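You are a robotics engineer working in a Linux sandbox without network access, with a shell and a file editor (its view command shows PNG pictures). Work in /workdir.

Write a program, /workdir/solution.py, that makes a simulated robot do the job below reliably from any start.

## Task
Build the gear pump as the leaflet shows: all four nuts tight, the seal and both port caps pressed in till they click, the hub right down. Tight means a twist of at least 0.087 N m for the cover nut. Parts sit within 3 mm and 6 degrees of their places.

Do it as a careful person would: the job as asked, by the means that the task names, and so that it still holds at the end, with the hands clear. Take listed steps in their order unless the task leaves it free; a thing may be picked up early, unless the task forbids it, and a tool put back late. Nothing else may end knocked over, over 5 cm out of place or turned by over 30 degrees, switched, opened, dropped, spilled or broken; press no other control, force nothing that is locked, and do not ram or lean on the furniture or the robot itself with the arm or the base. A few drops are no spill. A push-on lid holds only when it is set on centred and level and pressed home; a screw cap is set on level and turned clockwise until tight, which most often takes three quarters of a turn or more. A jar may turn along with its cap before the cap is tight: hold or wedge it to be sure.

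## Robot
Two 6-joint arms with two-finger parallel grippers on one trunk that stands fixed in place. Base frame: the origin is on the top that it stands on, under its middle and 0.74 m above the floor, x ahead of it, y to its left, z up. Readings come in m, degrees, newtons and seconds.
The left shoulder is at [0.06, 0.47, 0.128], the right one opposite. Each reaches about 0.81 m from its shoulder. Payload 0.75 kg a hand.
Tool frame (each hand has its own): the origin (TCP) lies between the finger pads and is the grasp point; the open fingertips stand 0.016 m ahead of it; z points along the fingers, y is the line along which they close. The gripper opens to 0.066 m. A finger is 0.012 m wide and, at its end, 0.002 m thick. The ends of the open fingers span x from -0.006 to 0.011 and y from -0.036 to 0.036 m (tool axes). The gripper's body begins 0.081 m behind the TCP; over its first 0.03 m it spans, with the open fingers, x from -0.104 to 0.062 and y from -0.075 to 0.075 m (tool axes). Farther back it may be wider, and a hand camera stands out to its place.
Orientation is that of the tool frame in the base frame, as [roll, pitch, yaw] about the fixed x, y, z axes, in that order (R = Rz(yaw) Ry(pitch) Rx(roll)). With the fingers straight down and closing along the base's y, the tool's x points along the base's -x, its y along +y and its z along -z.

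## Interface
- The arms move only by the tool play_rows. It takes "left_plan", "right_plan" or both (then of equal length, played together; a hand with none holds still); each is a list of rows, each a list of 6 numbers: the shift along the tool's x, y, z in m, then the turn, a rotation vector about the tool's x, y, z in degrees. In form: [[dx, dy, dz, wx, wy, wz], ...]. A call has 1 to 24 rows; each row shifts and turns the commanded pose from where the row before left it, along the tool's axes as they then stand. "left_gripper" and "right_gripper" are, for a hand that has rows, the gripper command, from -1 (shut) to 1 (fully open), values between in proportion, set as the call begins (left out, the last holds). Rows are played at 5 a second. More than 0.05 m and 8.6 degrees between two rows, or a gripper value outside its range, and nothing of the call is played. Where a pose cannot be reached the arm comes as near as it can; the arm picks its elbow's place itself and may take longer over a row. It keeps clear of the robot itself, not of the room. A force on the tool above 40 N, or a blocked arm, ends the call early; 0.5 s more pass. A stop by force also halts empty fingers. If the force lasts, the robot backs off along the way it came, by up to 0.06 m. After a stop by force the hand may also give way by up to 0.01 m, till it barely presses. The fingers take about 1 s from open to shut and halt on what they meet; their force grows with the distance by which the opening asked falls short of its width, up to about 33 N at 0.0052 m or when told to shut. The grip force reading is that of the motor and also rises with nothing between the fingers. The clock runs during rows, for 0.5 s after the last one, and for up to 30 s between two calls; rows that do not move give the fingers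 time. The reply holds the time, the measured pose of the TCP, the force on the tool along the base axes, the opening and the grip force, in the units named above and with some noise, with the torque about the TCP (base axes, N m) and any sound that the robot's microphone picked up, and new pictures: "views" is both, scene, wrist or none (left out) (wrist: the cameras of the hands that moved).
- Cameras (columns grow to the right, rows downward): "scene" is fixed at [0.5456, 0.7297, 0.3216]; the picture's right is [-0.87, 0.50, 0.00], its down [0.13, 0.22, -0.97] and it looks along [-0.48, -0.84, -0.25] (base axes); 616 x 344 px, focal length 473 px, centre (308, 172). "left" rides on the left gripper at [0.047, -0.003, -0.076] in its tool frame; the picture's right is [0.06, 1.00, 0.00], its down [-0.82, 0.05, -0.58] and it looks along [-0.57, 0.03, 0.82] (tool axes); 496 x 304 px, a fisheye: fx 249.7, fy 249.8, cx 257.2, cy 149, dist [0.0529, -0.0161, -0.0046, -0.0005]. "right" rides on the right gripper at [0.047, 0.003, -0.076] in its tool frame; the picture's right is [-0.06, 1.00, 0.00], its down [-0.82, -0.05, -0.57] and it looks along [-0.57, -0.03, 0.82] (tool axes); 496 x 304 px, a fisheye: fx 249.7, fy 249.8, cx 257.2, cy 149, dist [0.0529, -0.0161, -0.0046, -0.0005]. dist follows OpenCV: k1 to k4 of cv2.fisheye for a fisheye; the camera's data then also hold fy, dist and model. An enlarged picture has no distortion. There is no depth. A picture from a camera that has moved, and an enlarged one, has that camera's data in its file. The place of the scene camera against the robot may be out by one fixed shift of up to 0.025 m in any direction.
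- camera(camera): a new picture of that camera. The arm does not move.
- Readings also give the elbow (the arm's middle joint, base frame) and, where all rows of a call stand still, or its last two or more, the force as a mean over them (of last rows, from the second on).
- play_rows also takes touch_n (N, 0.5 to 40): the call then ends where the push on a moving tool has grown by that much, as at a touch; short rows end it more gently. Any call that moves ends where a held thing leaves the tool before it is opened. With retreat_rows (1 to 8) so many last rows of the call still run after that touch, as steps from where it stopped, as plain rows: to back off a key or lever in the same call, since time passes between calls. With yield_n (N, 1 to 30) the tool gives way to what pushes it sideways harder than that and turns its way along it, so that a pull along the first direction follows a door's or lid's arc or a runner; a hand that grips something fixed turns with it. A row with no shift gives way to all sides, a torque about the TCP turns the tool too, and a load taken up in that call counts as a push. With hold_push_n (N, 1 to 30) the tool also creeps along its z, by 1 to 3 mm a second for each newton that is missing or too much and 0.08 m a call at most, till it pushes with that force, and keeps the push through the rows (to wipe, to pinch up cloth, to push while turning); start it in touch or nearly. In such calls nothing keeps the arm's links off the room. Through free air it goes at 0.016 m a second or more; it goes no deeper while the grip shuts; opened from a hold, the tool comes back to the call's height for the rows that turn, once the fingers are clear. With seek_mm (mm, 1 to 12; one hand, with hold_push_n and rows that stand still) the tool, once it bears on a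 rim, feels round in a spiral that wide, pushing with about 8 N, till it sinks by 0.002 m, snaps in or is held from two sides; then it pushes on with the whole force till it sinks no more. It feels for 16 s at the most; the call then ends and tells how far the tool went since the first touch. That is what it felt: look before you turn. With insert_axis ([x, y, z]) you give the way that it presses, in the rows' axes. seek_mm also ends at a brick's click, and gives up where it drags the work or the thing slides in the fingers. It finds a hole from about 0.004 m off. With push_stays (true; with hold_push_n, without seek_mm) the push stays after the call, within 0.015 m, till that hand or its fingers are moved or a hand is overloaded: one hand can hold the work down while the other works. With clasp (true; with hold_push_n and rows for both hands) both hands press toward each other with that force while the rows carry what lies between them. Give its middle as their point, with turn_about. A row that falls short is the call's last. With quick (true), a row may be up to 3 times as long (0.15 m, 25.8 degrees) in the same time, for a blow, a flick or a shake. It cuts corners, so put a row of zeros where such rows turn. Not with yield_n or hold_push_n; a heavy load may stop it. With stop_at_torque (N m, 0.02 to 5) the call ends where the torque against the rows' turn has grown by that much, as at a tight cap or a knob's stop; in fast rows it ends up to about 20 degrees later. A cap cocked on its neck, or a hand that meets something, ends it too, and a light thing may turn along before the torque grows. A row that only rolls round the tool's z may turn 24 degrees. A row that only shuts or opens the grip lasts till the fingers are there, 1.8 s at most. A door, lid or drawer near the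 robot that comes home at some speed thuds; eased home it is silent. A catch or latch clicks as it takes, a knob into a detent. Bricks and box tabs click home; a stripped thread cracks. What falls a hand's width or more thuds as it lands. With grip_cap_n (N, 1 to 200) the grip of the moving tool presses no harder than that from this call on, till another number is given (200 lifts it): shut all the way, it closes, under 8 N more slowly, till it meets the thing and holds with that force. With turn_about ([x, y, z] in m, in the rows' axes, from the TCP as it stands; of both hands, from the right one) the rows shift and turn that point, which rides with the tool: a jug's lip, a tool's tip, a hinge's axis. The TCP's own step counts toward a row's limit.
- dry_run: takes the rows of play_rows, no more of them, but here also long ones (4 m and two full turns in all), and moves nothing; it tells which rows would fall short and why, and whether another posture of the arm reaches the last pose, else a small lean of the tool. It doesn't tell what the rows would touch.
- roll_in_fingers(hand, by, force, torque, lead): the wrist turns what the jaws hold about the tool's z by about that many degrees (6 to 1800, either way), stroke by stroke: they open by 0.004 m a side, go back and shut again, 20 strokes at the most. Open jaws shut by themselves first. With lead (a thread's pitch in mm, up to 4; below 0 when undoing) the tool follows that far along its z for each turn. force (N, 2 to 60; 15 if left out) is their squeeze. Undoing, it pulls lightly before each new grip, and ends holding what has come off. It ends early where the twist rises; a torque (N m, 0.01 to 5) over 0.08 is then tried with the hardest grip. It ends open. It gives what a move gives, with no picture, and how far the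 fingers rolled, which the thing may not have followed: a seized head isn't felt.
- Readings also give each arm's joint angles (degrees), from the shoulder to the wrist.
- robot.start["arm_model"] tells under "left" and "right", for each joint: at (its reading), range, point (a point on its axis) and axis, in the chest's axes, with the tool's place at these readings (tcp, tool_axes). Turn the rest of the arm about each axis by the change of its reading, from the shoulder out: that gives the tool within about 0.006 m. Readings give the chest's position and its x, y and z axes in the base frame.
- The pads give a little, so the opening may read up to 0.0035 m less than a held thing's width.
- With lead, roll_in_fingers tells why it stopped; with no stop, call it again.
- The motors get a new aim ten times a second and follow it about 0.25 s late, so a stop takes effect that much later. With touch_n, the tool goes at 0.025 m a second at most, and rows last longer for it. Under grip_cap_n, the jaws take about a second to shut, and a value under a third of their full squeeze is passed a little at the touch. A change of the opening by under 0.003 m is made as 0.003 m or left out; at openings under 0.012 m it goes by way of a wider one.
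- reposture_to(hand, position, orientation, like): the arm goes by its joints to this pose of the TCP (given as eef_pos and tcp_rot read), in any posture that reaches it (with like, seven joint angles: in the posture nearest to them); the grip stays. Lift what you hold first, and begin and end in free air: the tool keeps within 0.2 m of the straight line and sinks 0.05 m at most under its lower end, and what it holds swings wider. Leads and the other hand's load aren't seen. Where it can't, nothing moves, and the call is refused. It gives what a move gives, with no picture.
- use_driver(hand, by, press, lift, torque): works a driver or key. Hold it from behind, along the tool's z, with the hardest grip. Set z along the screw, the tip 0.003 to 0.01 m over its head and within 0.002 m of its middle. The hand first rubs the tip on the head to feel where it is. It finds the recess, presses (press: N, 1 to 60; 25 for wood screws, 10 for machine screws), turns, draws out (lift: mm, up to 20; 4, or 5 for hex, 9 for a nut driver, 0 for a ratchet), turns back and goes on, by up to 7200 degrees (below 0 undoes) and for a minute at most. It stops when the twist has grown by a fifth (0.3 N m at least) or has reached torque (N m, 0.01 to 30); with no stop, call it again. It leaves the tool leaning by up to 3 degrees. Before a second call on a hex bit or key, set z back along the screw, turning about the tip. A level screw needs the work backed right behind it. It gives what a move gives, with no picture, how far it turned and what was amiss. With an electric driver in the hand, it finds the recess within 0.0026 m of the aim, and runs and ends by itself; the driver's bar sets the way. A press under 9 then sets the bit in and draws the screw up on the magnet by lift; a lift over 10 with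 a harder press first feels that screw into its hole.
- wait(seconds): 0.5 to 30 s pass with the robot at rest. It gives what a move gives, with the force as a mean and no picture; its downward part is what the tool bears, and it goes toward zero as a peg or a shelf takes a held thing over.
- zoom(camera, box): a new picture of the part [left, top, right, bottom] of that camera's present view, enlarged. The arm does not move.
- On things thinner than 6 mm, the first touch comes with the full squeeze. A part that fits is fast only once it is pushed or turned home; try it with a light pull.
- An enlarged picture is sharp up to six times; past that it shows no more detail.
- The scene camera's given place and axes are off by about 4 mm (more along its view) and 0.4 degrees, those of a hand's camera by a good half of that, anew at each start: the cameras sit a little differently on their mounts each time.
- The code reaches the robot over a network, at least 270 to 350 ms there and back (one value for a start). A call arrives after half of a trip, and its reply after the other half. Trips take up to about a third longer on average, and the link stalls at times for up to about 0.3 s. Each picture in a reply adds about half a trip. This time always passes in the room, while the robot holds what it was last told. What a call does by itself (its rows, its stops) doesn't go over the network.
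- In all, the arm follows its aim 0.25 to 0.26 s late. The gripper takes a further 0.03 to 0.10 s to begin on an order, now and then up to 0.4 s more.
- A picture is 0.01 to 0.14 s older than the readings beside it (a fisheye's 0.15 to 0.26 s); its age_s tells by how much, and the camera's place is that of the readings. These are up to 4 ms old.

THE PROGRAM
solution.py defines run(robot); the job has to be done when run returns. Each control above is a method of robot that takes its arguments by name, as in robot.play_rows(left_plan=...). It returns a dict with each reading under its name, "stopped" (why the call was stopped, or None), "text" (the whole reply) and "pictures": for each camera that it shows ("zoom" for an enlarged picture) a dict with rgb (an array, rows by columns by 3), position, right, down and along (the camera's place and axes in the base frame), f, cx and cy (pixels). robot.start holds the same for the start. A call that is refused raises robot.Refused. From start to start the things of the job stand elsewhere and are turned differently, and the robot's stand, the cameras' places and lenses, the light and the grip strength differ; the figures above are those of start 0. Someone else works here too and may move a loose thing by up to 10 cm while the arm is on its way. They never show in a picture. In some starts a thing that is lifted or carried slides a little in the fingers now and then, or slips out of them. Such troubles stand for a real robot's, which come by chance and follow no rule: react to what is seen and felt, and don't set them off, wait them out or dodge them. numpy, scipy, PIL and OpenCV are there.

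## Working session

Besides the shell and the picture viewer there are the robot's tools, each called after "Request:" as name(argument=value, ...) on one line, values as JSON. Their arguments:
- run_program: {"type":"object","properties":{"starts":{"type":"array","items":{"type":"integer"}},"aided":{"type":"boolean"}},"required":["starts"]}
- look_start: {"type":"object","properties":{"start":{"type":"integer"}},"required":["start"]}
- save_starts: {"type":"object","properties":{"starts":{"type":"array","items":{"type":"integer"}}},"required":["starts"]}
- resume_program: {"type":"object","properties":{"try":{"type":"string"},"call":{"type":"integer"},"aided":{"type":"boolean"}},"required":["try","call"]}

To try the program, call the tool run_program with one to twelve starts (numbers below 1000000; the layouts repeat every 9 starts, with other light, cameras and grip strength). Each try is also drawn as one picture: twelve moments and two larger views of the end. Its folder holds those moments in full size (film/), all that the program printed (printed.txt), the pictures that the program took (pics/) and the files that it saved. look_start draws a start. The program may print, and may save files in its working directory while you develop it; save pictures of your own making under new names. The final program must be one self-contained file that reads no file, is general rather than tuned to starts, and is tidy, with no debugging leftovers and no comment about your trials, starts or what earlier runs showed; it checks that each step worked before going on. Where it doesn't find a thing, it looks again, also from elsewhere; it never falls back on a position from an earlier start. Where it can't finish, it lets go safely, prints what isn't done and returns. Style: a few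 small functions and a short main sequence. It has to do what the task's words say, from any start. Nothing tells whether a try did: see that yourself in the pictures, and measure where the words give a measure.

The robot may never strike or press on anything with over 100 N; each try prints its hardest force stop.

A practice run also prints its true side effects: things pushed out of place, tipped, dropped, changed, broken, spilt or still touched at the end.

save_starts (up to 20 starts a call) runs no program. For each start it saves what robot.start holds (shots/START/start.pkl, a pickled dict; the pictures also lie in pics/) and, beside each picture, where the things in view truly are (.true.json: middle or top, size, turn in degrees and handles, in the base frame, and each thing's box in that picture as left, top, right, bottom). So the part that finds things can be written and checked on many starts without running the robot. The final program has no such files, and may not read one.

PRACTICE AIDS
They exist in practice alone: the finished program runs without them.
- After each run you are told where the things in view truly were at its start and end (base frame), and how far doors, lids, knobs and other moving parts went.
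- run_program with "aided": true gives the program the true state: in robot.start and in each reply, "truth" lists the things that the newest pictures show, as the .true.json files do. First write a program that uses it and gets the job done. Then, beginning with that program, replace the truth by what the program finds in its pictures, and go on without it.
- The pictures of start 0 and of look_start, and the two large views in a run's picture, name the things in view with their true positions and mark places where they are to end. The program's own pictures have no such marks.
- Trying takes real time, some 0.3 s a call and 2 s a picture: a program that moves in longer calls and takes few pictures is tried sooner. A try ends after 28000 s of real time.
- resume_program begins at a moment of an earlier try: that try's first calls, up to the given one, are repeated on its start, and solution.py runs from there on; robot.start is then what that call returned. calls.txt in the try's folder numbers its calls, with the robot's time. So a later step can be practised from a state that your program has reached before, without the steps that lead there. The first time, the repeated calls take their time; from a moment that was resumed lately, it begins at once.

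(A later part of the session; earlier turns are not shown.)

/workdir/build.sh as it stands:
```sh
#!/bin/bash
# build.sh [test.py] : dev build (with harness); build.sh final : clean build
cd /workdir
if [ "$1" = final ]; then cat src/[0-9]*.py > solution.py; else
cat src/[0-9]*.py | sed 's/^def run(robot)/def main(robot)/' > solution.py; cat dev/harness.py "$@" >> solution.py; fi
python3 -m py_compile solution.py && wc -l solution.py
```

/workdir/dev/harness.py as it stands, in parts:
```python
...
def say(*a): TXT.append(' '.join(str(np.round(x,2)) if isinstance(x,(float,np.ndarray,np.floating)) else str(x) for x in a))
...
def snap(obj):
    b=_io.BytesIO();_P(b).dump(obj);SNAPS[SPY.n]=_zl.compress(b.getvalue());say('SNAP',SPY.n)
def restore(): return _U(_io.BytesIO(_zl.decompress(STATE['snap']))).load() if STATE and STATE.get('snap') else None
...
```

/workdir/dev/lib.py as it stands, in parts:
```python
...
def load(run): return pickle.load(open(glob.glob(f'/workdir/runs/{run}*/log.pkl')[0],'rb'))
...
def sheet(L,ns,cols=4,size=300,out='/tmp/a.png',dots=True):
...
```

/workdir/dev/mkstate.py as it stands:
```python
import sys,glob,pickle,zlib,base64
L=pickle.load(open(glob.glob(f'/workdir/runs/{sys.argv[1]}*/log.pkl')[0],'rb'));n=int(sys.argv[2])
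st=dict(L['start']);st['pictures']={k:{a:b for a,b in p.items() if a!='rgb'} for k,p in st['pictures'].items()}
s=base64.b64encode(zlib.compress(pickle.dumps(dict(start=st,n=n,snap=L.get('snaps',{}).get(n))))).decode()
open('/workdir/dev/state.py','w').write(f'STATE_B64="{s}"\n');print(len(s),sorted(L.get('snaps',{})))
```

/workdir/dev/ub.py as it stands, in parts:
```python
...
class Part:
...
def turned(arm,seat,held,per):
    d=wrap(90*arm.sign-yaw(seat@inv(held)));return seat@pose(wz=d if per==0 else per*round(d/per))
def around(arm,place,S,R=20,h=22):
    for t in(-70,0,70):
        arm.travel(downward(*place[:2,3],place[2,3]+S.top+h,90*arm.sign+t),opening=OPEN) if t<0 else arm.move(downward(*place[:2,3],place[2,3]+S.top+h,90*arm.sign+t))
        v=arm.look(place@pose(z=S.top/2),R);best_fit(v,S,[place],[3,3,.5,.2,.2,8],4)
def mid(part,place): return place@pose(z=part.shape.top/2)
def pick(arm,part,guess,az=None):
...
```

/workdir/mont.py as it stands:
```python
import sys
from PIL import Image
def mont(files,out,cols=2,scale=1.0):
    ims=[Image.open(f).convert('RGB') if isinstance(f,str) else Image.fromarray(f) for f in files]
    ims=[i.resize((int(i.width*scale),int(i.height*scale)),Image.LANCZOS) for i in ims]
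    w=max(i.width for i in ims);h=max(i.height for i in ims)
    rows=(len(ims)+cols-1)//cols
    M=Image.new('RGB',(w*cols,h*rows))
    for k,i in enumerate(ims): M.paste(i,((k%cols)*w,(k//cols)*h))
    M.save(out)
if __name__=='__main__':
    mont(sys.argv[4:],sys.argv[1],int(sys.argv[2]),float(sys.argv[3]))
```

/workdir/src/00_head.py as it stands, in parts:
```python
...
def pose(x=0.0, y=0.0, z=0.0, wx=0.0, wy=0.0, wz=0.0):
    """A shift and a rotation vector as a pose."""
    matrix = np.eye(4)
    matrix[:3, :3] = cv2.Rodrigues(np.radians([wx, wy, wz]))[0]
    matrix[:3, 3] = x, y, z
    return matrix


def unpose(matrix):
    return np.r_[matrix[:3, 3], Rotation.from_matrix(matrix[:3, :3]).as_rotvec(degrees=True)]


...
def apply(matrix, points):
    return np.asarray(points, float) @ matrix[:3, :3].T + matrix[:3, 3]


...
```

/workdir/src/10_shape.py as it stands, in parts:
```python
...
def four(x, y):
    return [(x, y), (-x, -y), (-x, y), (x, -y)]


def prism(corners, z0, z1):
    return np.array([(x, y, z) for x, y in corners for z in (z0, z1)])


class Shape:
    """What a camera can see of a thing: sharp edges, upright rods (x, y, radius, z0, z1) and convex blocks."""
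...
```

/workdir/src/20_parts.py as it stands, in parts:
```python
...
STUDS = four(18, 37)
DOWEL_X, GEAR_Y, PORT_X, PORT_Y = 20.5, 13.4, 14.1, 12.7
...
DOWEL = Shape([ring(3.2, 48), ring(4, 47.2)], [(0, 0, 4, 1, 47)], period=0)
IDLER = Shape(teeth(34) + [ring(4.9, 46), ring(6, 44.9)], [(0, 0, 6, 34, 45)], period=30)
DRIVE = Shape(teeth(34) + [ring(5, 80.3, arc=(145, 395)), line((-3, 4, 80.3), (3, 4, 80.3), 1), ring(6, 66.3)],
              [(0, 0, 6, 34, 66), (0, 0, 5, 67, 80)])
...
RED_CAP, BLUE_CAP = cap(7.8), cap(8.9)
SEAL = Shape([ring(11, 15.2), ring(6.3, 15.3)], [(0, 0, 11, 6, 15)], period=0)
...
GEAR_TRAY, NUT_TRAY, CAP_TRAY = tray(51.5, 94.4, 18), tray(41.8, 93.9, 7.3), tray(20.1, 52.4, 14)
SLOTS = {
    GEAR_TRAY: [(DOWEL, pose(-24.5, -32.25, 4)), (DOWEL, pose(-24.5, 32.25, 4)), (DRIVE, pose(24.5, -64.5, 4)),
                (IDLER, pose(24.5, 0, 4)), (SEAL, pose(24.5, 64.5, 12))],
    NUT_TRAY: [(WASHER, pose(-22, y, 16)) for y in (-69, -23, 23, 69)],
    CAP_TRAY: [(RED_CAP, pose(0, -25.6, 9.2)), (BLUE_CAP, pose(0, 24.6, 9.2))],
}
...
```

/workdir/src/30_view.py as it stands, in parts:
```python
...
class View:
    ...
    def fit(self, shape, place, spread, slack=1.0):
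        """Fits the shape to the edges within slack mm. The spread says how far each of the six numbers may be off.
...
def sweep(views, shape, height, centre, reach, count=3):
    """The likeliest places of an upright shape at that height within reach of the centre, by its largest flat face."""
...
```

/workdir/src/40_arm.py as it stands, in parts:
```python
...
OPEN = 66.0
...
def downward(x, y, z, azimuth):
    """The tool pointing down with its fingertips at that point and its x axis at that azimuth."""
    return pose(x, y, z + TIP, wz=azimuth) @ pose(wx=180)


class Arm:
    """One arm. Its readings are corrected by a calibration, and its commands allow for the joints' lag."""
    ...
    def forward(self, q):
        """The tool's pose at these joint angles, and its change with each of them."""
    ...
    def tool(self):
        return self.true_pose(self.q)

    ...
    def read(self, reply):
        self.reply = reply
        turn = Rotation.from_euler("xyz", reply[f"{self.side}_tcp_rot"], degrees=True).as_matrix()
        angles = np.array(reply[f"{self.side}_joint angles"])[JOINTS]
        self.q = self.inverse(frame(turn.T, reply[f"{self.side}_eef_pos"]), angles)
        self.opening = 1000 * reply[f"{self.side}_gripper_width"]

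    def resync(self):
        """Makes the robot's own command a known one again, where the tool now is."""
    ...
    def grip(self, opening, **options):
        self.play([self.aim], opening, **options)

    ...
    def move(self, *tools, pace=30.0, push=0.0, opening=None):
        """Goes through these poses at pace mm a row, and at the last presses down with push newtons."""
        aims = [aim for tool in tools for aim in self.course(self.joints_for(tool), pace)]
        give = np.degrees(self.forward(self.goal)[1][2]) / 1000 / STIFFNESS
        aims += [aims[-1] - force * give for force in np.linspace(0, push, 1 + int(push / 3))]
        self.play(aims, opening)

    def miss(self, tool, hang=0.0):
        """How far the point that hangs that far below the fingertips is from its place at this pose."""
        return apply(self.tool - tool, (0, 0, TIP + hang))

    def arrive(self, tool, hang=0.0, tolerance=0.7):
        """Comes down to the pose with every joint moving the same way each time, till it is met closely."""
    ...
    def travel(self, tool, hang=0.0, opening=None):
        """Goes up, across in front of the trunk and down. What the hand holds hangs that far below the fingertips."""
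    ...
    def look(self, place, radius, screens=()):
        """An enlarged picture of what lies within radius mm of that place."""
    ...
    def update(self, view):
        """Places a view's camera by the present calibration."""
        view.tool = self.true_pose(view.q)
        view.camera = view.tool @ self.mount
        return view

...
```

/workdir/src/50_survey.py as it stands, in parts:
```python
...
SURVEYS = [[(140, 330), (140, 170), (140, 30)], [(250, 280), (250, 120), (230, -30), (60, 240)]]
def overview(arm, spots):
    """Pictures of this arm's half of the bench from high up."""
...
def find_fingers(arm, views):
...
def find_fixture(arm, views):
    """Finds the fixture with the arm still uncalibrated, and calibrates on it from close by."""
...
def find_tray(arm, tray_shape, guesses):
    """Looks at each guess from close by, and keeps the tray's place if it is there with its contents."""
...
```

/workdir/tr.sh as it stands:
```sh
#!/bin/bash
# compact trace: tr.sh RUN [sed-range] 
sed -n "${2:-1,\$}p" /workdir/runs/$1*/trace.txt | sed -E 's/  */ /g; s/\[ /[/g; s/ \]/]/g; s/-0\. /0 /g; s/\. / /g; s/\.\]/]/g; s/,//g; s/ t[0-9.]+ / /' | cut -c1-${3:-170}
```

View /tmp/a.png

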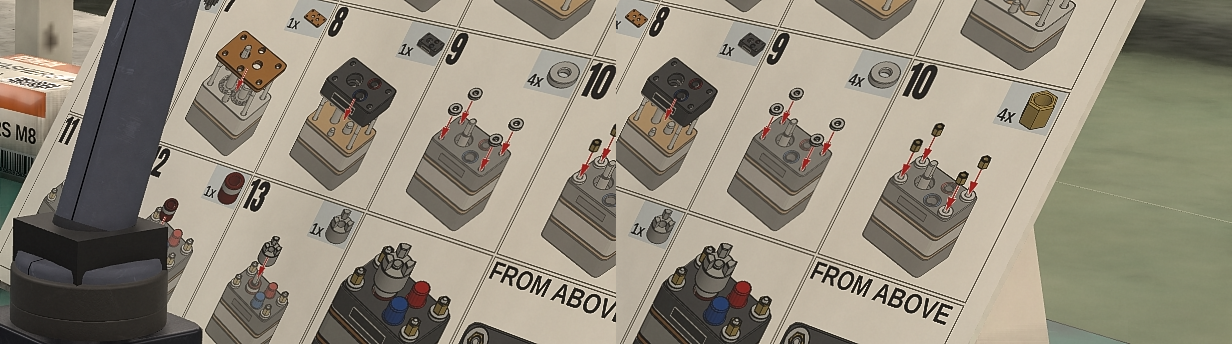

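```bash
cd /workdir && python3 dev/mkstate.py 017 452 && cat > dev/u5.py <<'E'
FIXTURE=Shape([FIXTURE.edges[FIXTURE.edges[:,2]!=0]],[(x,y,2.86,28,62) for x,y in STUDS],[prism(four(28,47),-20,47)],period=180)
def pressin(arm,part,held,seat,mouth):
    say('INSERT',part.name);at=lambda h:pose(z=h)@seat@inv(held);F=arm.places[FIXTURE]
    arm.travel(at(45),part.tips);v=arm.look(mid(part,arm.tool@held),22);v.fit(part.shape,arm.tool@held,[1,1,.5,1,1,3])
    arm.arrive(at(mouth+3),part.tips)
    h=mouth+3
    while h>-4:
        h-=3;arm.move(at(h),pace=1.5)
        if arm.miss(at(h))[2]>2: break
    for f in(4,8,12,16,20,25,30):
        z=(inv(seat)@arm.tool@held)[2,3];arm.move(at(z-.5),push=f);say('   foot',(inv(F)@arm.tool@held)[2,3],[(t['name'],t['foot_top_z']) for t in arm.reply.get('truth',[]) if t['name'][-3:] in('cap','eal','hub') and abs(t['centre'][0]-.115)<.02])
    arm.look(mid(part,arm.tool@held),26);arm.move(arm.tool);arm.grip(part.width+6);arm.move(at(50),pace=8);arm.grip(OPEN);arm.look(seat,45)
def main(robot):
    left,nu,hu,stack,held,seat=restore();left.read(robot.start);left.grip(18);left.move(pose(z=60)@left.tool,pace=8);left.travel(downward(300,430,200,90))
    arm=Arm(robot,'right');arm.resync()
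    vs=overview(arm,SURVEYS[0]);print(find_fingers(arm,vs),find_fixture(arm,vs));vs=[arm.update(v) for v in vs]
    for tr in(GEAR_TRAY,CAP_TRAY): find_tray(arm,tr,[p for s,p in sweep(vs,tr,0,(130,-150),230,2)]);vs=[arm.update(v) for v in vs]
    F=arm.places[FIXTURE];C=arm.places[CAP_TRAY];G=arm.places[GEAR_TRAY]
    red,blue,seal=Part('red',RED_CAP,15.6,9),Part('blue',BLUE_CAP,17.8,9),Part('seal',SEAL,22,10)
    for p,P in((red,C@SLOTS[CAP_TRAY][0][1]),(blue,C@SLOTS[CAP_TRAY][1][1]),(seal,G@SLOTS[GEAR_TRAY][4][1])): around(arm,P,p.shape,18)
    snap((left,arm,hu))
    for p,P,x,y,mouth,z in((red,C@SLOTS[CAP_TRAY][0][1],-PORT_X,PORT_Y,7,42),(blue,C@SLOTS[CAP_TRAY][1][1],PORT_X,PORT_Y,7,42),(seal,G@SLOTS[GEAR_TRAY][4][1],0,-GEAR_Y,32,40)):
        held=pick(arm,p,P);pressin(arm,p,held,turned(arm,F@pose(x,y,z),held,0),mouth)
    arm.travel(downward(300,-430,200,-90));snap((left,arm,hu))
E
./build.sh dev/state.py dev/ub.py dev/u5.py
```

```text
13604 [452]
798 solution.py
```

Request:
resume_program(try="017_start0", call=452, aided=true)

```text
start 0: the program ran to its end; ended at 1036 s after 28 calls; force stops 0; side effects: none; picture: runs/018_start0/film.png
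truly, at the start (base frame, m): drive gear middle [0.069, -0.275, 0.045], turned 90.0 degrees; idler gear middle [0.069, -0.21, 0.027], turned 90.0 degrees; dowel pin middle [0.02, -0.242, 0.028], turned 90.0 degrees; wear plate middle [0.17, -0.299, 0.018], turned 90.0 degrees; dowel pin middle [0.02, -0.178, 0.028], turned 90.0 degrees; wear plate middle [0.175, -0.166, 0.018], turned 93.0 degrees; thick washer middle [0.123, 0.171, 0.018], turned 90.0 degrees; thick washer middle [0.123, 0.217, 0.018], turned 90.0 degrees; thick washer middle [0.123, 0.263, 0.018], turned 90.0 degrees; thick washer middle [0.123, 0.309, 0.018], turned 90.0 degrees; gear case middle [0.265, -0.132, 0.01], turned 88.0 degrees; front cover middle [0.063, 0.146, 0.01], turned 99.0 degrees; coupling hub middle [0.055, 0.271, 0.011], turned 113.0 degrees; cover nut middle [0.158, 0.177, 0.013], turned 84.0 degrees; cover nut middle [0.18, 0.223, 0.013], turned 81.0 degrees; cover nut middle [0.155, 0.273, 0.013], turned 91.0 degrees
truly, at the end (base frame, m): drive gear middle [0.115, 0.002, 0.062], turned 90.0 degrees; wear plate middle [0.115, 0.015, 0.032], turned 89.0 degrees; wear plate middle [0.115, 0.015, 0.056], turned 90.0 degrees; thick washer middle [0.133, 0.052, 0.079], turned 89.0 degrees; thick washer middle [0.097, -0.022, 0.079], turned 89.0 degrees; thick washer middle [0.097, 0.052, 0.079], turned 89.0 degrees; thick washer middle [0.132, -0.022, 0.079], turned 90.0 degrees; gear case middle [0.115, 0.015, 0.044], turned 90.0 degrees; front cover middle [0.115, 0.015, 0.068], turned 89.0 degrees; coupling hub middle [0.055, 0.271, 0.011], turned 113.0 degrees; cover nut middle [0.158, 0.177, 0.013], turned 84.0 degrees; cover nut middle [0.18, 0.223, 0.013],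 turned 81.0 degrees; cover nut middle [0.133, 0.052, 0.085], turned 151.0 degrees; cover nut middle [0.153, 0.312, 0.013], turned 87.0 degrees; shaft seal middle [0.069, -0.146, 0.02], turned 90.0 degrees; port cap middle [0.245, -0.01, 0.018], turned 90.0 degrees
True True
Traceback (most recent call last):
  File "solution.py", line 710, in run
    try: main(SPY)
         ~~~~^^^^^
  File "solution.py", line 792, in main
    F=arm.places[FIXTURE];C=arm.places[CAP_TRAY];G=arm.places[GEAR_TRAY]
                            ~~~~~~~~~~^^^^^^^^^^
KeyError: <<run_path>.Shape object at 0x7fdc11c0df10>

calls 480 clock 1034.9 real 66
```

```bash
cd /workdir && ./tr.sh 018 | grep -e fit -e cal | cut -c1-150; python3 - <<'E'
exec(open('/workdir/dev/lib.py').read())
L=load('018');ns=[e['n'] for e in L['ev'] if e['ev']=='look'];print(ns);sheet(L,ns[1:3]+ns[-2:],4,330)
E
```

```text
 cal [0 0 0 0 0 0] [-0.96 0.76 -3.39 0.03 -0.04 0.13] 0.0 last [0 0 -0.1 -0.2 0.1 0] rms 0.35
 cal [0 0 0 0 0 0] [-0.93 0.81 -3.43 0.05 -0.04 0.15] 0.0 last [0 0.1 -0.2 -0.2 0.1 0.1] rms 0.32
 cal [0 0 0 0 0 0] [-0.93 0.82 -3.4 0.06 -0.04 0.16] 0.0 last [0 0.1 0.3 -0.3 0.2 0.1] rms 0.3
 fit@460 FIXTURE [73.3 -247 32 -1.3 2.8 1.7] d [-1.3 -1.5 2 -1.3 2.8 1.7] sup 0.35
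 fit@460 FIXTURE [199.8 -292.4 29.4 -2.1 -0.9 1.2] d [0.7 0.4 -0.6 -2.1 -0.9 -1.8] sup 0.26
 fit@462 FIXTURE [133.2 17 20.6 1.4 -1.5 1.5] d [-1.2 5.6 -9.4 1.4 -1.5 1.5] sup 0.54
 fit@462 FIXTURE [171.3 -179.3 22.6 4.4 0.4 0.2] d [-1.2 6.1 -7.4 4.4 0.4 0.2] sup 0.22
 fit@464 FIXTURE [134.3 20.9 18.8 -0.6 -0.7 1] d [-0.2 1.7 -11.2 -0.6 -0.7 1] sup 0.53
 fit@464 FIXTURE [163.2 212.4 30.2 5.7 -0.9 3.7] d [2.7 1.1 0.2 5.7 -1 0.7] sup 0.27
 fit@462 FIXTURE [133.2 17.1 20.4 1.4 -1.6 1.5] d [0 0.1 -0.3 0 0 0] sup 0.55
 cal [0 -1.15 -1.09 1.12 3.92 0.03] [-0.94 0.83 -3.4 0.07 -0.03 0.16] 1.51 last [0 0 0.1 -0.2 0 0] rms 0.37
 fit@466 FIXTURE [118.3 9 33 0.5 -0.1 2.5] d [-0.3 0.5 3.2 0.5 -0.1 0.9] sup 0.47
 fit@468 FIXTURE [113.9 8.2 31.2 -0.4 -0.2 1.7] d [0.3 -0.1 1.4 -0.4 -0.2 0.1] sup 0.4
 fit@470 FIXTURE [117.3 9.3 34.7 -0.4 0.2 2.1] d [-1.2 0 4.9 -0.4 0.2 0.5] sup 0.39
 fit@473 GEAR_TRAY [56.3 -218 3.6 -1.3 -3.5 1.8] d [0.1 0 3.6 -1.4 -3.5 -1.2] sup 0.98
 fit@475 GEAR_TRAY [153.6 -275.1 3.5 -0.2 0.2 2.2] d [-0.4 -0.5 3.5 -0.2 0.2 -0.8] sup 0.56
 fit@477 CAP_TRAY [245.3 11.5 0.8 -0.4 2.5 5] d [-1.6 -0.3 0.8 -0.2 2.5 -2] sup 0.47
 fit@480 CAP_TRAY [58 -294.2 4.3 -1.8 -2.1 92] d [-0.6 -0.7 4.3 -2.5 -0.1 0] sup 0.45
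Traceback (most recent call last):
[460, 462, 464, 466, 468, 470, 473, 475, 477, 480]
```

View /tmp/a.png

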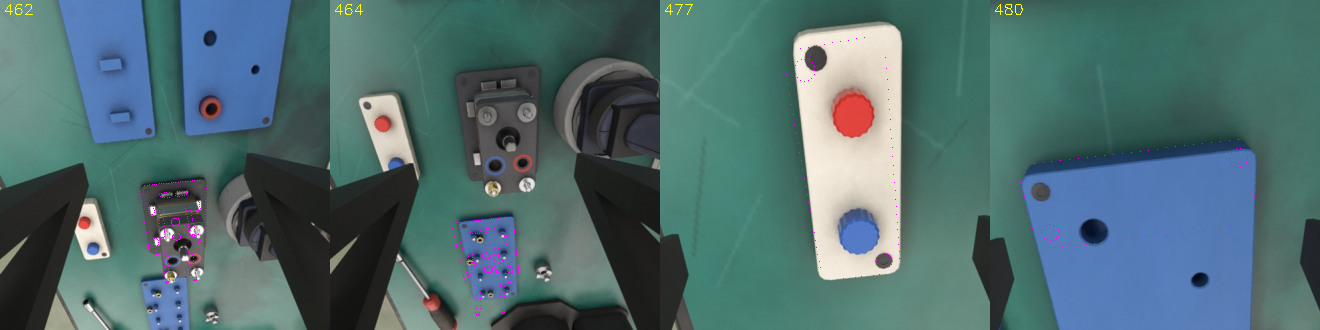

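```bash
cd /workdir && cat > dev/u6.py <<'E'
def touch(arm,x,y,z):
    arm.grip(0);arm.travel(downward(x,y,z+25,90*arm.sign));arm.arrive(downward(x,y,z+6,90*arm.sign));arm.move(downward(x,y,z-1,90*arm.sign),pace=1,push=4);say('TOUCH',apply(arm.tool,(0,0,16))[2]-z);arm.move(downward(x,y,z+30,90*arm.sign),pace=5)
def main(robot):
    arm=Arm(robot,'right');arm.resync()
    vs=overview(arm,SURVEYS[0]);print(find_fingers(arm,vs),find_fixture(arm,vs));vs=[arm.update(v) for v in vs]
    for tr in(GEAR_TRAY,CAP_TRAY): find_tray(arm,tr,[p for s,p in sweep(vs,tr,0,(130,-150),230,2)]);vs=[arm.update(v) for v in vs]
    F=arm.places[FIXTURE];C=arm.places[CAP_TRAY];G=arm.places[GEAR_TRAY]
    for S,P in((RED_CAP,C@SLOTS[CAP_TRAY][0][1]),(BLUE_CAP,C@SLOTS[CAP_TRAY][1][1]),(SEAL,G@SLOTS[GEAR_TRAY][4][1]),(DOWEL,G@SLOTS[GEAR_TRAY][1][1]),(IDLER,G@SLOTS[GEAR_TRAY][3][1]),(DRIVE,G@SLOTS[GEAR_TRAY][2][1])): around(arm,P,S,max(S.radius,S.top/2)+8)
    around(arm,C,CAP_TRAY,62,70)
    touch(arm,*(F@pose(0,-30))[:3,3]);touch(arm,*(G@pose(0,32,18))[:3,3]);touch(arm,*(C@pose(0,0,14))[:3,3])
    arm.travel(downward(300,-430,200,-90))
    arm=Arm(robot,'left');arm.resync()
    vs=overview(arm,SURVEYS[0]);print(find_fingers(arm,vs),find_fixture(arm,vs));vs=[arm.update(v) for v in vs]
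    find_tray(arm,NUT_TRAY,[p for s,p in sweep(vs,NUT_TRAY,0,(130,190),230,2)]);F=arm.places[FIXTURE]
    touch(arm,*(F@pose(0,30))[:3,3]);touch(arm,*(arm.places[NUT_TRAY]@pose(-15,46,8))[:3,3])
    # where the mast stops the hand
    for p,az in(((-39,118,4),65),((-39,118,4),90),((-26,144,4),90),((-39,118,120),65),((97,-23,85),30),((97,52,85),30),((97,52,85),0),((97,52,85),-30),((97,-23,85),-30)):
        T=downward(*p,az);arm.travel(downward(p[0],max(p[1],200) if p[0]<50 else p[1],130,90)) 
        d=unpose(inv(arm.forward(arm.aim)[0])@T)/[1000,1000,1000,1,1,1];say(p,az,robot.dry_run(left_plan=[d.tolist()])['text'][:300])
E
./build.sh dev/ub.py dev/u6.py
```

```text
792 solution.py
```

Request:
run_program(starts=[4], aided=true)

```text
start 4: the program ran to its end; ended at 45 s after 19 calls; force stops 0; side effects: none; picture: runs/019_start4/film.png
truly, at the start (base frame, m): idler gear middle [0.069, -0.21, 0.027], turned 90.0 degrees; dowel pin middle [0.02, -0.242, 0.028], turned 90.0 degrees; wear plate middle [0.169, -0.305, 0.018], turned 87.0 degrees; dowel pin middle [0.02, -0.178, 0.028], turned 90.0 degrees; wear plate middle [0.17, -0.171, 0.018], turned 90.0 degrees; thick washer middle [0.123, 0.171, 0.018], turned 90.0 degrees; thick washer middle [0.123, 0.217, 0.018], turned 90.0 degrees; thick washer middle [0.123, 0.263, 0.018], turned 90.0 degrees; thick washer middle [0.123, 0.309, 0.018], turned 90.0 degrees; gear case middle [0.269, -0.094, 0.01], turned 111.0 degrees; front cover middle [0.002, 0.153, 0.01], turned 67.0 degrees; coupling hub middle [0.033, 0.282, 0.011], turned 89.0 degrees; cover nut middle [0.167, 0.171, 0.021], turned 90.0 degrees; cover nut middle [0.181, 0.23, 0.013], turned 84.0 degrees; cover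 nut middle [0.175, 0.277, 0.013], turned 70.0 degrees; cover nut middle [0.167, 0.309, 0.021], turned 90.0 degrees
truly, at the end (base frame, m): idler gear middle [0.069, -0.21, 0.027], turned 90.0 degrees; dowel pin middle [0.02, -0.242, 0.028], turned 90.0 degrees; wear plate middle [0.169, -0.305, 0.018], turned 87.0 degrees; dowel pin middle [0.02, -0.178, 0.028], turned 90.0 degrees; wear plate middle [0.17, -0.171, 0.018], turned 90.0 degrees; thick washer middle [0.123, 0.171, 0.018], turned 90.0 degrees; thick washer middle [0.123, 0.217, 0.018], turned 90.0 degrees; thick washer middle [0.123, 0.263, 0.018], turned 90.0 degrees; thick washer middle [0.123, 0.309, 0.018], turned 90.0 degrees; gear case middle [0.269, -0.094, 0.01], turned 111.0 degrees; front cover middle [0.002, 0.153, 0.01], turned 67.0 degrees; coupling hub middle [0.033, 0.282, 0.011], turned 89.0 degrees; cover nut middle [0.167, 0.171, 0.021], turned 90.0 degrees; cover nut middle [0.181, 0.23, 0.013], turned 84.0 degrees; cover nut middle [0.175, 0.277, 0.013], turned 70.0 degrees; cover nut middle [0.167, 0.309, 0.021], turned 90.0 degrees
True True
Traceback (most recent call last):
  File "solution.py", line 710, in run
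    try: main(SPY)
         ~~~~^^^^^
  File "solution.py", line 780, in main
    F=arm.places[FIXTURE];C=arm.places[CAP_TRAY];G=arm.places[GEAR_TRAY]
                                                   ~~~~~~~~~~^^^^^^^^^^^
KeyError: <<run_path>.Shape object at 0x7fa9003f0f30>

calls 19 clock 44.5 real 35
```

```bash
cd /workdir && ./tr.sh 019 | grep -e fit -e cal | cut -c1-150 | tail -14; python3 - <<'E'
exec(open('/workdir/dev/lib.py').read())
L=load('019');ns=[e['n'] for e in L['ev'] if e['ev']=='look'];print(ns);sheet(L,[ns[1],ns[5],ns[6]],3,400)
E
```

```text
 fit@5 FIXTURE [107.9 23.5 36.8 1.8 2.8 -3.4] d [0 0 0 0 0 0] sup 0.78
 cal [0 0 0.03 -3.12 1.04 0] [0.61 2.12 1.53 -0.01 -0.06 0.01] 0.34 last [0 0 0 -0.1 0 -0] rms 0.26
 fit@9 FIXTURE [122.2 10 27.8 -0.1 0.1 -3.4] d [0.7 0.6 -2.1 -0.1 0.1 0] sup 0.77
 cal [0 -0.74 1.32 -3.13 0.38 -1.49] [0.64 2.05 1.53 -0.06 -0.08 0.01] 2.74 last [0.1 -0.2 0.1 0.1 -0.2 0.1] rms 0.31
 fit@11 FIXTURE [119.2 6.7 30 -0.3 0.2 -2] d [0.2 -0.5 0.3 -0.3 0.2 -0.1] sup 0.78
 cal [0 -0.52 0.87 -2.92 0.14 -2.16] [1 2.66 1.51 0.41 -0.3 -0.05] 2.1 last [3.3 0.7 -0.5 0 0.7 0.7] rms 0.94
 fit@13 FIXTURE [120.1 10.5 29.7 -0.1 0 -1.5] d [0.2 -0.2 0 -0.1 0 -0.1] sup 0.85
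 cal [0 -0.58 1.23 -2.93 -0.21 -2.1] [0.96 2.69 1.51 0.44 -0.27 -0.05] 3.3 last [-0.4 -2.6 0.1 0.4 -0.1 0.6] rms 1.01
 fit@15 GEAR_TRAY [46.1 -217.7 -2.4 1.4 0.3 -1.7] d [0.9 0.2 -2.4 1.3 0.3 1.3] sup 0.65
 fit@17 GEAR_TRAY [150.8 -220.8 -4.1 -4.5 -1.8 176.1] d [-0.7 -1.2 -4.1 -1.3 2.9 0.2] sup 0.36
 fit@19 CAP_TRAY [250.2 9.4 2.7 -1.1 -2.2 -1.6] d [0.2 -0.8 2.7 -1 -2.2 1.4] sup 0.98
 fit@19 CAP_TRAY [250.3 9.3 2.7 -1.1 -2.3 -1.6] d [0 0 0 0 -0.1 -0] sup 0.98
 cal [0 -0.61 1.26 -2.92 -0.22 -2.09] [0.97 2.68 1.51 0.44 -0.28 -0.05] 2.51 last [0 0 -0.1 2.6 2.1 0.2] rms 1.05
Traceback (most recent call last):
[3, 5, 7, 9, 11, 13, 15, 17, 19]
```

View /tmp/a.png

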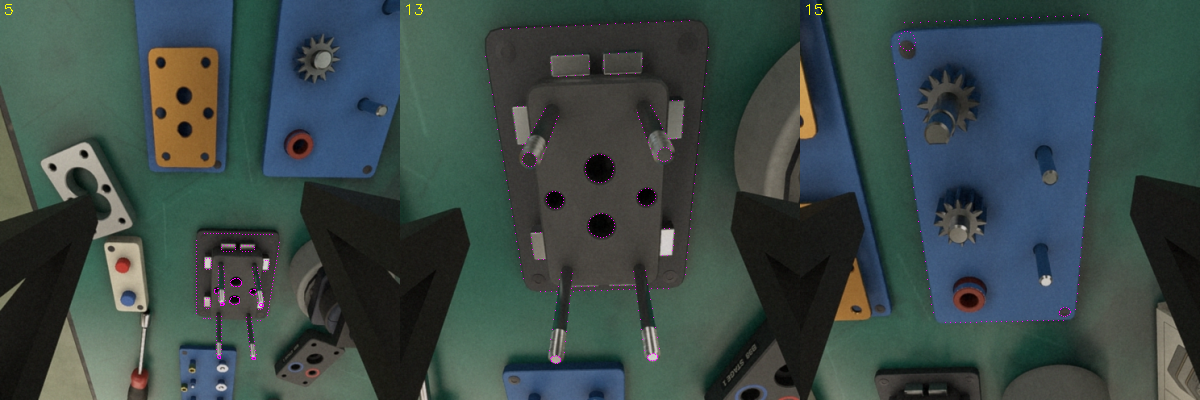

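```bash
cd /workdir && ls && wc -l src/* dev/*.py && cat build.sh
```

```text
__pycache__
build.sh
dev
mont.py
pics
runs
shots
solution.py
src
start0
tr.sh
    56 src/00_head.py
    69 src/10_shape.py
    84 src/20_parts.py
   150 src/30_view.py
   212 src/40_arm.py
    73 src/50_survey.py
    34 dev/base0.py
    56 dev/c1.py
    37 dev/c2.py
    13 dev/g1.py
    14 dev/g2.py
    44 dev/g3.py
    17 dev/g4.py
    68 dev/harness.py
    19 dev/k1.py
    12 dev/k2.py
    10 dev/k3.py
    19 dev/kin0.py
    85 dev/lib.py
     7 dev/m0.py
     7 dev/m1.py
    17 dev/m2.py
    38 dev/m3.py
    25 dev/m4.py
    44 dev/m5.py
     5 dev/mkstate.py
    13 dev/plot.py
     6 dev/s1.py
    16 dev/s2.py
     7 dev/s3.py
    18 dev/s4.py
     1 dev/state.py
    22 dev/t1.py
    36 dev/t2.py
    35 dev/t3.py
    42 dev/t4.py
    39 dev/t5.py
    45 dev/t6.py
    21 dev/t7.py
    17 dev/u1.py
    73 dev/u2.py
    21 dev/u3.py
    19 dev/u4.py
    24 dev/u5.py
    19 dev/u6.py
    61 dev/ub.py
   106 dev/vt.py
  1856 total
#!/bin/bash
# build.sh [test.py] : dev build (with harness); build.sh final : clean build
cd /workdir
if [ "$1" = final ]; then cat src/[0-9]*.py > solution.py; else
cat src/[0-9]*.py | sed 's/^def run(robot)/def main(robot)/' > solution.py; cat dev/harness.py "$@" >> solution.py; fi
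python3 -m py_compile solution.py && wc -l solution.py
```

```bash
cd /workdir && cat src/00_head.py src/10_shape.py src/20_parts.py
```

```text
"""Builds the gear pump. Lengths are in mm, angles in degrees, poses are 4 x 4 matrices."""
from dataclasses import dataclass, field

import cv2
import numpy as np
from numpy.linalg import inv, norm
from scipy.spatial import ConvexHull
from scipy.spatial.transform import Rotation


class Trouble(Exception):
    """A step did not work out."""


# ---------------------------------------------------------------- geometry

def pose(x=0.0, y=0.0, z=0.0, wx=0.0, wy=0.0, wz=0.0):
    """A shift and a rotation vector as a pose."""
    matrix = np.eye(4)
    matrix[:3, :3] = cv2.Rodrigues(np.radians([wx, wy, wz]))[0]
    matrix[:3, 3] = x, y, z
    return matrix


def unpose(matrix):
    return np.r_[matrix[:3, 3], Rotation.from_matrix(matrix[:3, :3]).as_rotvec(degrees=True)]


def frame(axes, origin):
    """The pose with these (rounded) axes and this origin, which is given in metres."""
    u, _, v = np.linalg.svd(np.array(axes, float).T)
    matrix = pose(*np.multiply(origin, 1000))
    matrix[:3, :3] = u @ v
    return matrix


def apply(matrix, points):
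    return np.asarray(points, float) @ matrix[:3, :3].T + matrix[:3, 3]


def yaw(matrix):
    return np.degrees(np.arctan2(matrix[1, 0], matrix[0, 0]))


def wrap(angle, period=360):
    return (angle + period / 2) % period - period / 2


def polar(radius, angle):
    return np.stack([radius * np.cos(np.radians(angle)), radius * np.sin(np.radians(angle))], -1)


def level(matrix):
    return pose(*matrix[:3, 3], wz=yaw(matrix))


# ---------------------------------------------------------------- shapes

def line(a, b, step=2.0):
    """Samples of a straight edge: rows of a point and the edge's direction there."""
    a, b = np.array(a, float), np.array(b, float)
    count = int(np.clip(norm(b - a) / step, 2, 24))
    share = (np.arange(count)[:, None] + 0.5) / count
    return np.c_[a + (b - a) * share, np.tile((b - a) / norm(b - a), (count, 1))]


def ring(radius, z, x=0.0, y=0.0, arc=(0, 360)):
    count = int(np.clip(4 * radius, 16, 48) * (arc[1] - arc[0]) / 360)
    angle = arc[0] + (arc[1] - arc[0]) * (np.arange(count) + 0.5) / count
    return np.c_[polar(radius, angle) + (x, y), np.full(count, z), polar(1, angle + 90), np.zeros(count)]


def path(corners, z, step=2.0):
    return np.vstack([line((*a, z), (*b, z), step) for a, b in zip(corners, corners[1:])])


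def outline(hx, hy, z, corner, x=0.0, y=0.0):
    """The four sides of a rectangle, without its rounded corners."""
    sides = [line((x + s * hx, y - hy + corner, z), (x + s * hx, y + hy - corner, z), 3) for s in (1, -1)]
    ends = [line((x - hx + corner, y + s * hy, z), (x + hx - corner, y + s * hy, z), 3) for s in (1, -1)]
    return np.vstack(sides + ends)


def four(x, y):
    return [(x, y), (-x, -y), (-x, y), (x, -y)]


def prism(corners, z0, z1):
    return np.array([(x, y, z) for x, y in corners for z in (z0, z1)])


class Shape:
    """What a camera can see of a thing: sharp edges, upright rods (x, y, radius, z0, z1) and convex blocks."""

    def __init__(self, edges, rods=(), blocks=(), period=360):
        self.edges, self.rods, self.period = np.vstack(edges), rods, period
        bodies = [prism(polar(r - 0.15, np.arange(0, 360, 20)) + (x, y), z0, z1) for x, y, r, z0, z1 in rods]
        self.hulls = [ConvexHull(body).equations for body in bodies + list(blocks)]
        self.radius = norm(self.edges[:, :2], axis=1).max()
        self.top = self.edges[:, 2].max()

    def hides(self, eye, points):
        """Which points lie behind this shape as seen from the eye (all in the shape's frame)."""
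        hidden = np.zeros(len(points), bool)
        for hull in self.hulls:
            depth = hull[:, :3] @ eye + hull[:, 3] + 0.25
            slope = (points - eye) @ hull[:, :3].T + 1e-9
            cut = -depth / slope
            hidden |= np.where(slope < 0, cut, 0).max(1) < np.where(slope > 0, cut, 1).min(1).clip(max=1)
        return hidden

    def samples(self, eye):
        """The edges and the rods' flanks that can be seen from the eye."""
        rows = [self.edges]
        for x, y, radius, z0, z1 in self.rods:
            away = np.hypot(eye[0] - x, eye[1] - y)
            if away > 2 * radius:
                toward = np.degrees(np.arctan2(eye[1] - y, eye[0] - x))
                for side in (1, -1):
                    foot = polar(radius, toward + side * np.degrees(np.arccos(radius / away))) + (x, y)
                    rows.append(line((*foot, z0), (*foot, z1), 1 + (z1 - z0) / 12))
        rows = np.vstack(rows)
        return rows[~self.hides(eye, rows[:, :3])]


# ---------------------------------------------------------------- the things of the job

STUDS = four(18, 37)
DOWEL_X, GEAR_Y, PORT_X, PORT_Y = 20.5, 13.4, 14.1, 12.7
STUD_TOP = 63.0


def slab(height, holes, period=180):
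    """One layer of the pump. The holes' dark edges lie at the foot of their chamfers."""
    edges = [outline(28, 47, height - 0.5, 7)] + [ring(3.4, height - 0.8, x, y) for x, y in STUDS]
    return Shape(edges + holes, blocks=[prism(four(28, 47), 0, height - 1)], period=period)


def dowel_holes(z):
    return [ring(4.25, z, x) for x in (DOWEL_X, -DOWEL_X)]


def teeth(z):
    return [line((*polar(10.2, a + s * 7.5), z - 0.5), (*polar(14.6, a + s * 1.8), z - 0.5), 1.4)
            for a in range(0, 360, 30) for s in (1, -1)]


def hub():
    jaws = [polar(np.array([7.95, 14.45, 14.45, 14.45, 7.95, 7.95]), np.array([-19, -21.5, 0, 21.5, 19, -19]) + a)
            for a in (90, 210, 330)]
    edges = [ring(14.65, 14.1), ring(5.15, 14.5), line((-2.6, 3.8, 14.1), (2.6, 3.8, 14.1), 0.6)]
    return Shape(edges + [path(jaw, 21.8, 1.1) for jaw in jaws], blocks=[prism(jaw, 15, 21) for jaw in jaws])


def tray(hx, hy, height):
    screws = [ring(4.05, height, s * (hx - 7.8), -s * (hy - 7.6)) for s in (1, -1)]
    return Shape([outline(hx, hy, height, 6)] + screws, period=180)


def cap(radius):
    return Shape([ring(radius, 16), ring(radius, 6.3)], [(0, 0, radius, 6.3, 16)], period=0)


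def fingers(opening):
    """The outline of the fingers as the hand's camera sees it, in the tool's frame."""
    def corners(side, up):
        inner, outer = opening / 2 - 0.12 + 0.105 * up, opening / 2 + 1.43 + 0.458 * up
        return np.array([(x, side * y, 16 - up) for x in (-2.66 - 0.372 * up, 7.32 + 0.194 * up) for y in (inner, outer)])
    edges, blocks = [], []
    for side in (1, -1):
        tip, waist, root = corners(side, 0), corners(side, 25), corners(side, 75)
        edges += [line(tip[0], tip[2], 0.8), line(tip[0], waist[0]), line(tip[3], waist[3])]
        blocks.append(np.vstack([tip, root, root + (0, side * 30, 0)]))
    return Shape(edges), Shape(edges, blocks=blocks)


FIXTURE = Shape(
    [outline(46.04, 64.53, -20.9, 7)]
    + [outline(7.7, 3.66, -11.64, 1, x, y) for x, y in four(10.42, 51.47)]
    + [outline(3.66, 7.7, -11.64, 1, x, y) for x, y in four(32.48, 29.43)]
    + [ring(3.97, 0, x) for x in (DOWEL_X, -DOWEL_X)] + [ring(6.08, 0, 0, y) for y in (GEAR_Y, -GEAR_Y)]
    + [ring(1.87, STUD_TOP, x, y) for x, y in STUDS],
    [(x, y, 2.86, 0, STUD_TOP - 1) for x, y in STUDS], [prism(four(28, 47), -20, -0.5)], period=180)
FIXTURE_Z = 30.0

PLATE = slab(4, dowel_holes(3.2) + [ring(6.3, 3.2, 0, y) for y in (GEAR_Y, -GEAR_Y)])
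CASE = slab(20, dowel_holes(19.2) + [ring(15.6, 19.1, 0, s * GEAR_Y, (90 * s - 142, 90 * s + 142)) for s in (1, -1)])
COVER = slab(20, [ring(r, 20, -PORT_X, PORT_Y) for r in (7.3, 9.5)] + [ring(r, 20, PORT_X, PORT_Y) for r in (8.3, 10.5)]
             + [ring(11.3, 19.5, 0, -GEAR_Y)], period=360)
DOWEL = Shape([ring(3.2, 48), ring(4, 47.2)], [(0, 0, 4, 1, 47)], period=0)
IDLER = Shape(teeth(34) + [ring(4.9, 46), ring(6, 44.9)], [(0, 0, 6, 34, 45)], period=30)
DRIVE = Shape(teeth(34) + [ring(5, 80.3, arc=(145, 395)), line((-3, 4, 80.3), (3, 4, 80.3), 1), ring(6, 66.3)],
              [(0, 0, 6, 34, 66), (0, 0, 5, 67, 80)])
WASHER = Shape([ring(8.32, 2.8), ring(3.14, 2.6)], period=0)
NUT = Shape([path(polar(5.6, np.arange(0, 361, 60)), 8.5, 1), ring(3.26, 8.8)], period=60)
RED_CAP, BLUE_CAP = cap(7.8), cap(8.9)
SEAL = Shape([ring(11, 15.2), ring(6.3, 15.3)], [(0, 0, 11, 6, 15)], period=0)
HUB = hub()

GEAR_TRAY, NUT_TRAY, CAP_TRAY = tray(51.5, 94.4, 18), tray(41.8, 93.9, 7.3), tray(20.1, 52.4, 14)
SLOTS = {
    GEAR_TRAY: [(DOWEL, pose(-24.5, -32.25, 4)), (DOWEL, pose(-24.5, 32.25, 4)), (DRIVE, pose(24.5, -64.5, 4)),
                (IDLER, pose(24.5, 0, 4)), (SEAL, pose(24.5, 64.5, 12))],
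    NUT_TRAY: [(WASHER, pose(-22, y, 16)) for y in (-69, -23, 23, 69)],
    CAP_TRAY: [(RED_CAP, pose(0, -25.6, 9.2)), (BLUE_CAP, pose(0, 24.6, 9.2))],
}
PEGS = [(22, y) for y in (-69, -23, 23, 69)]
```

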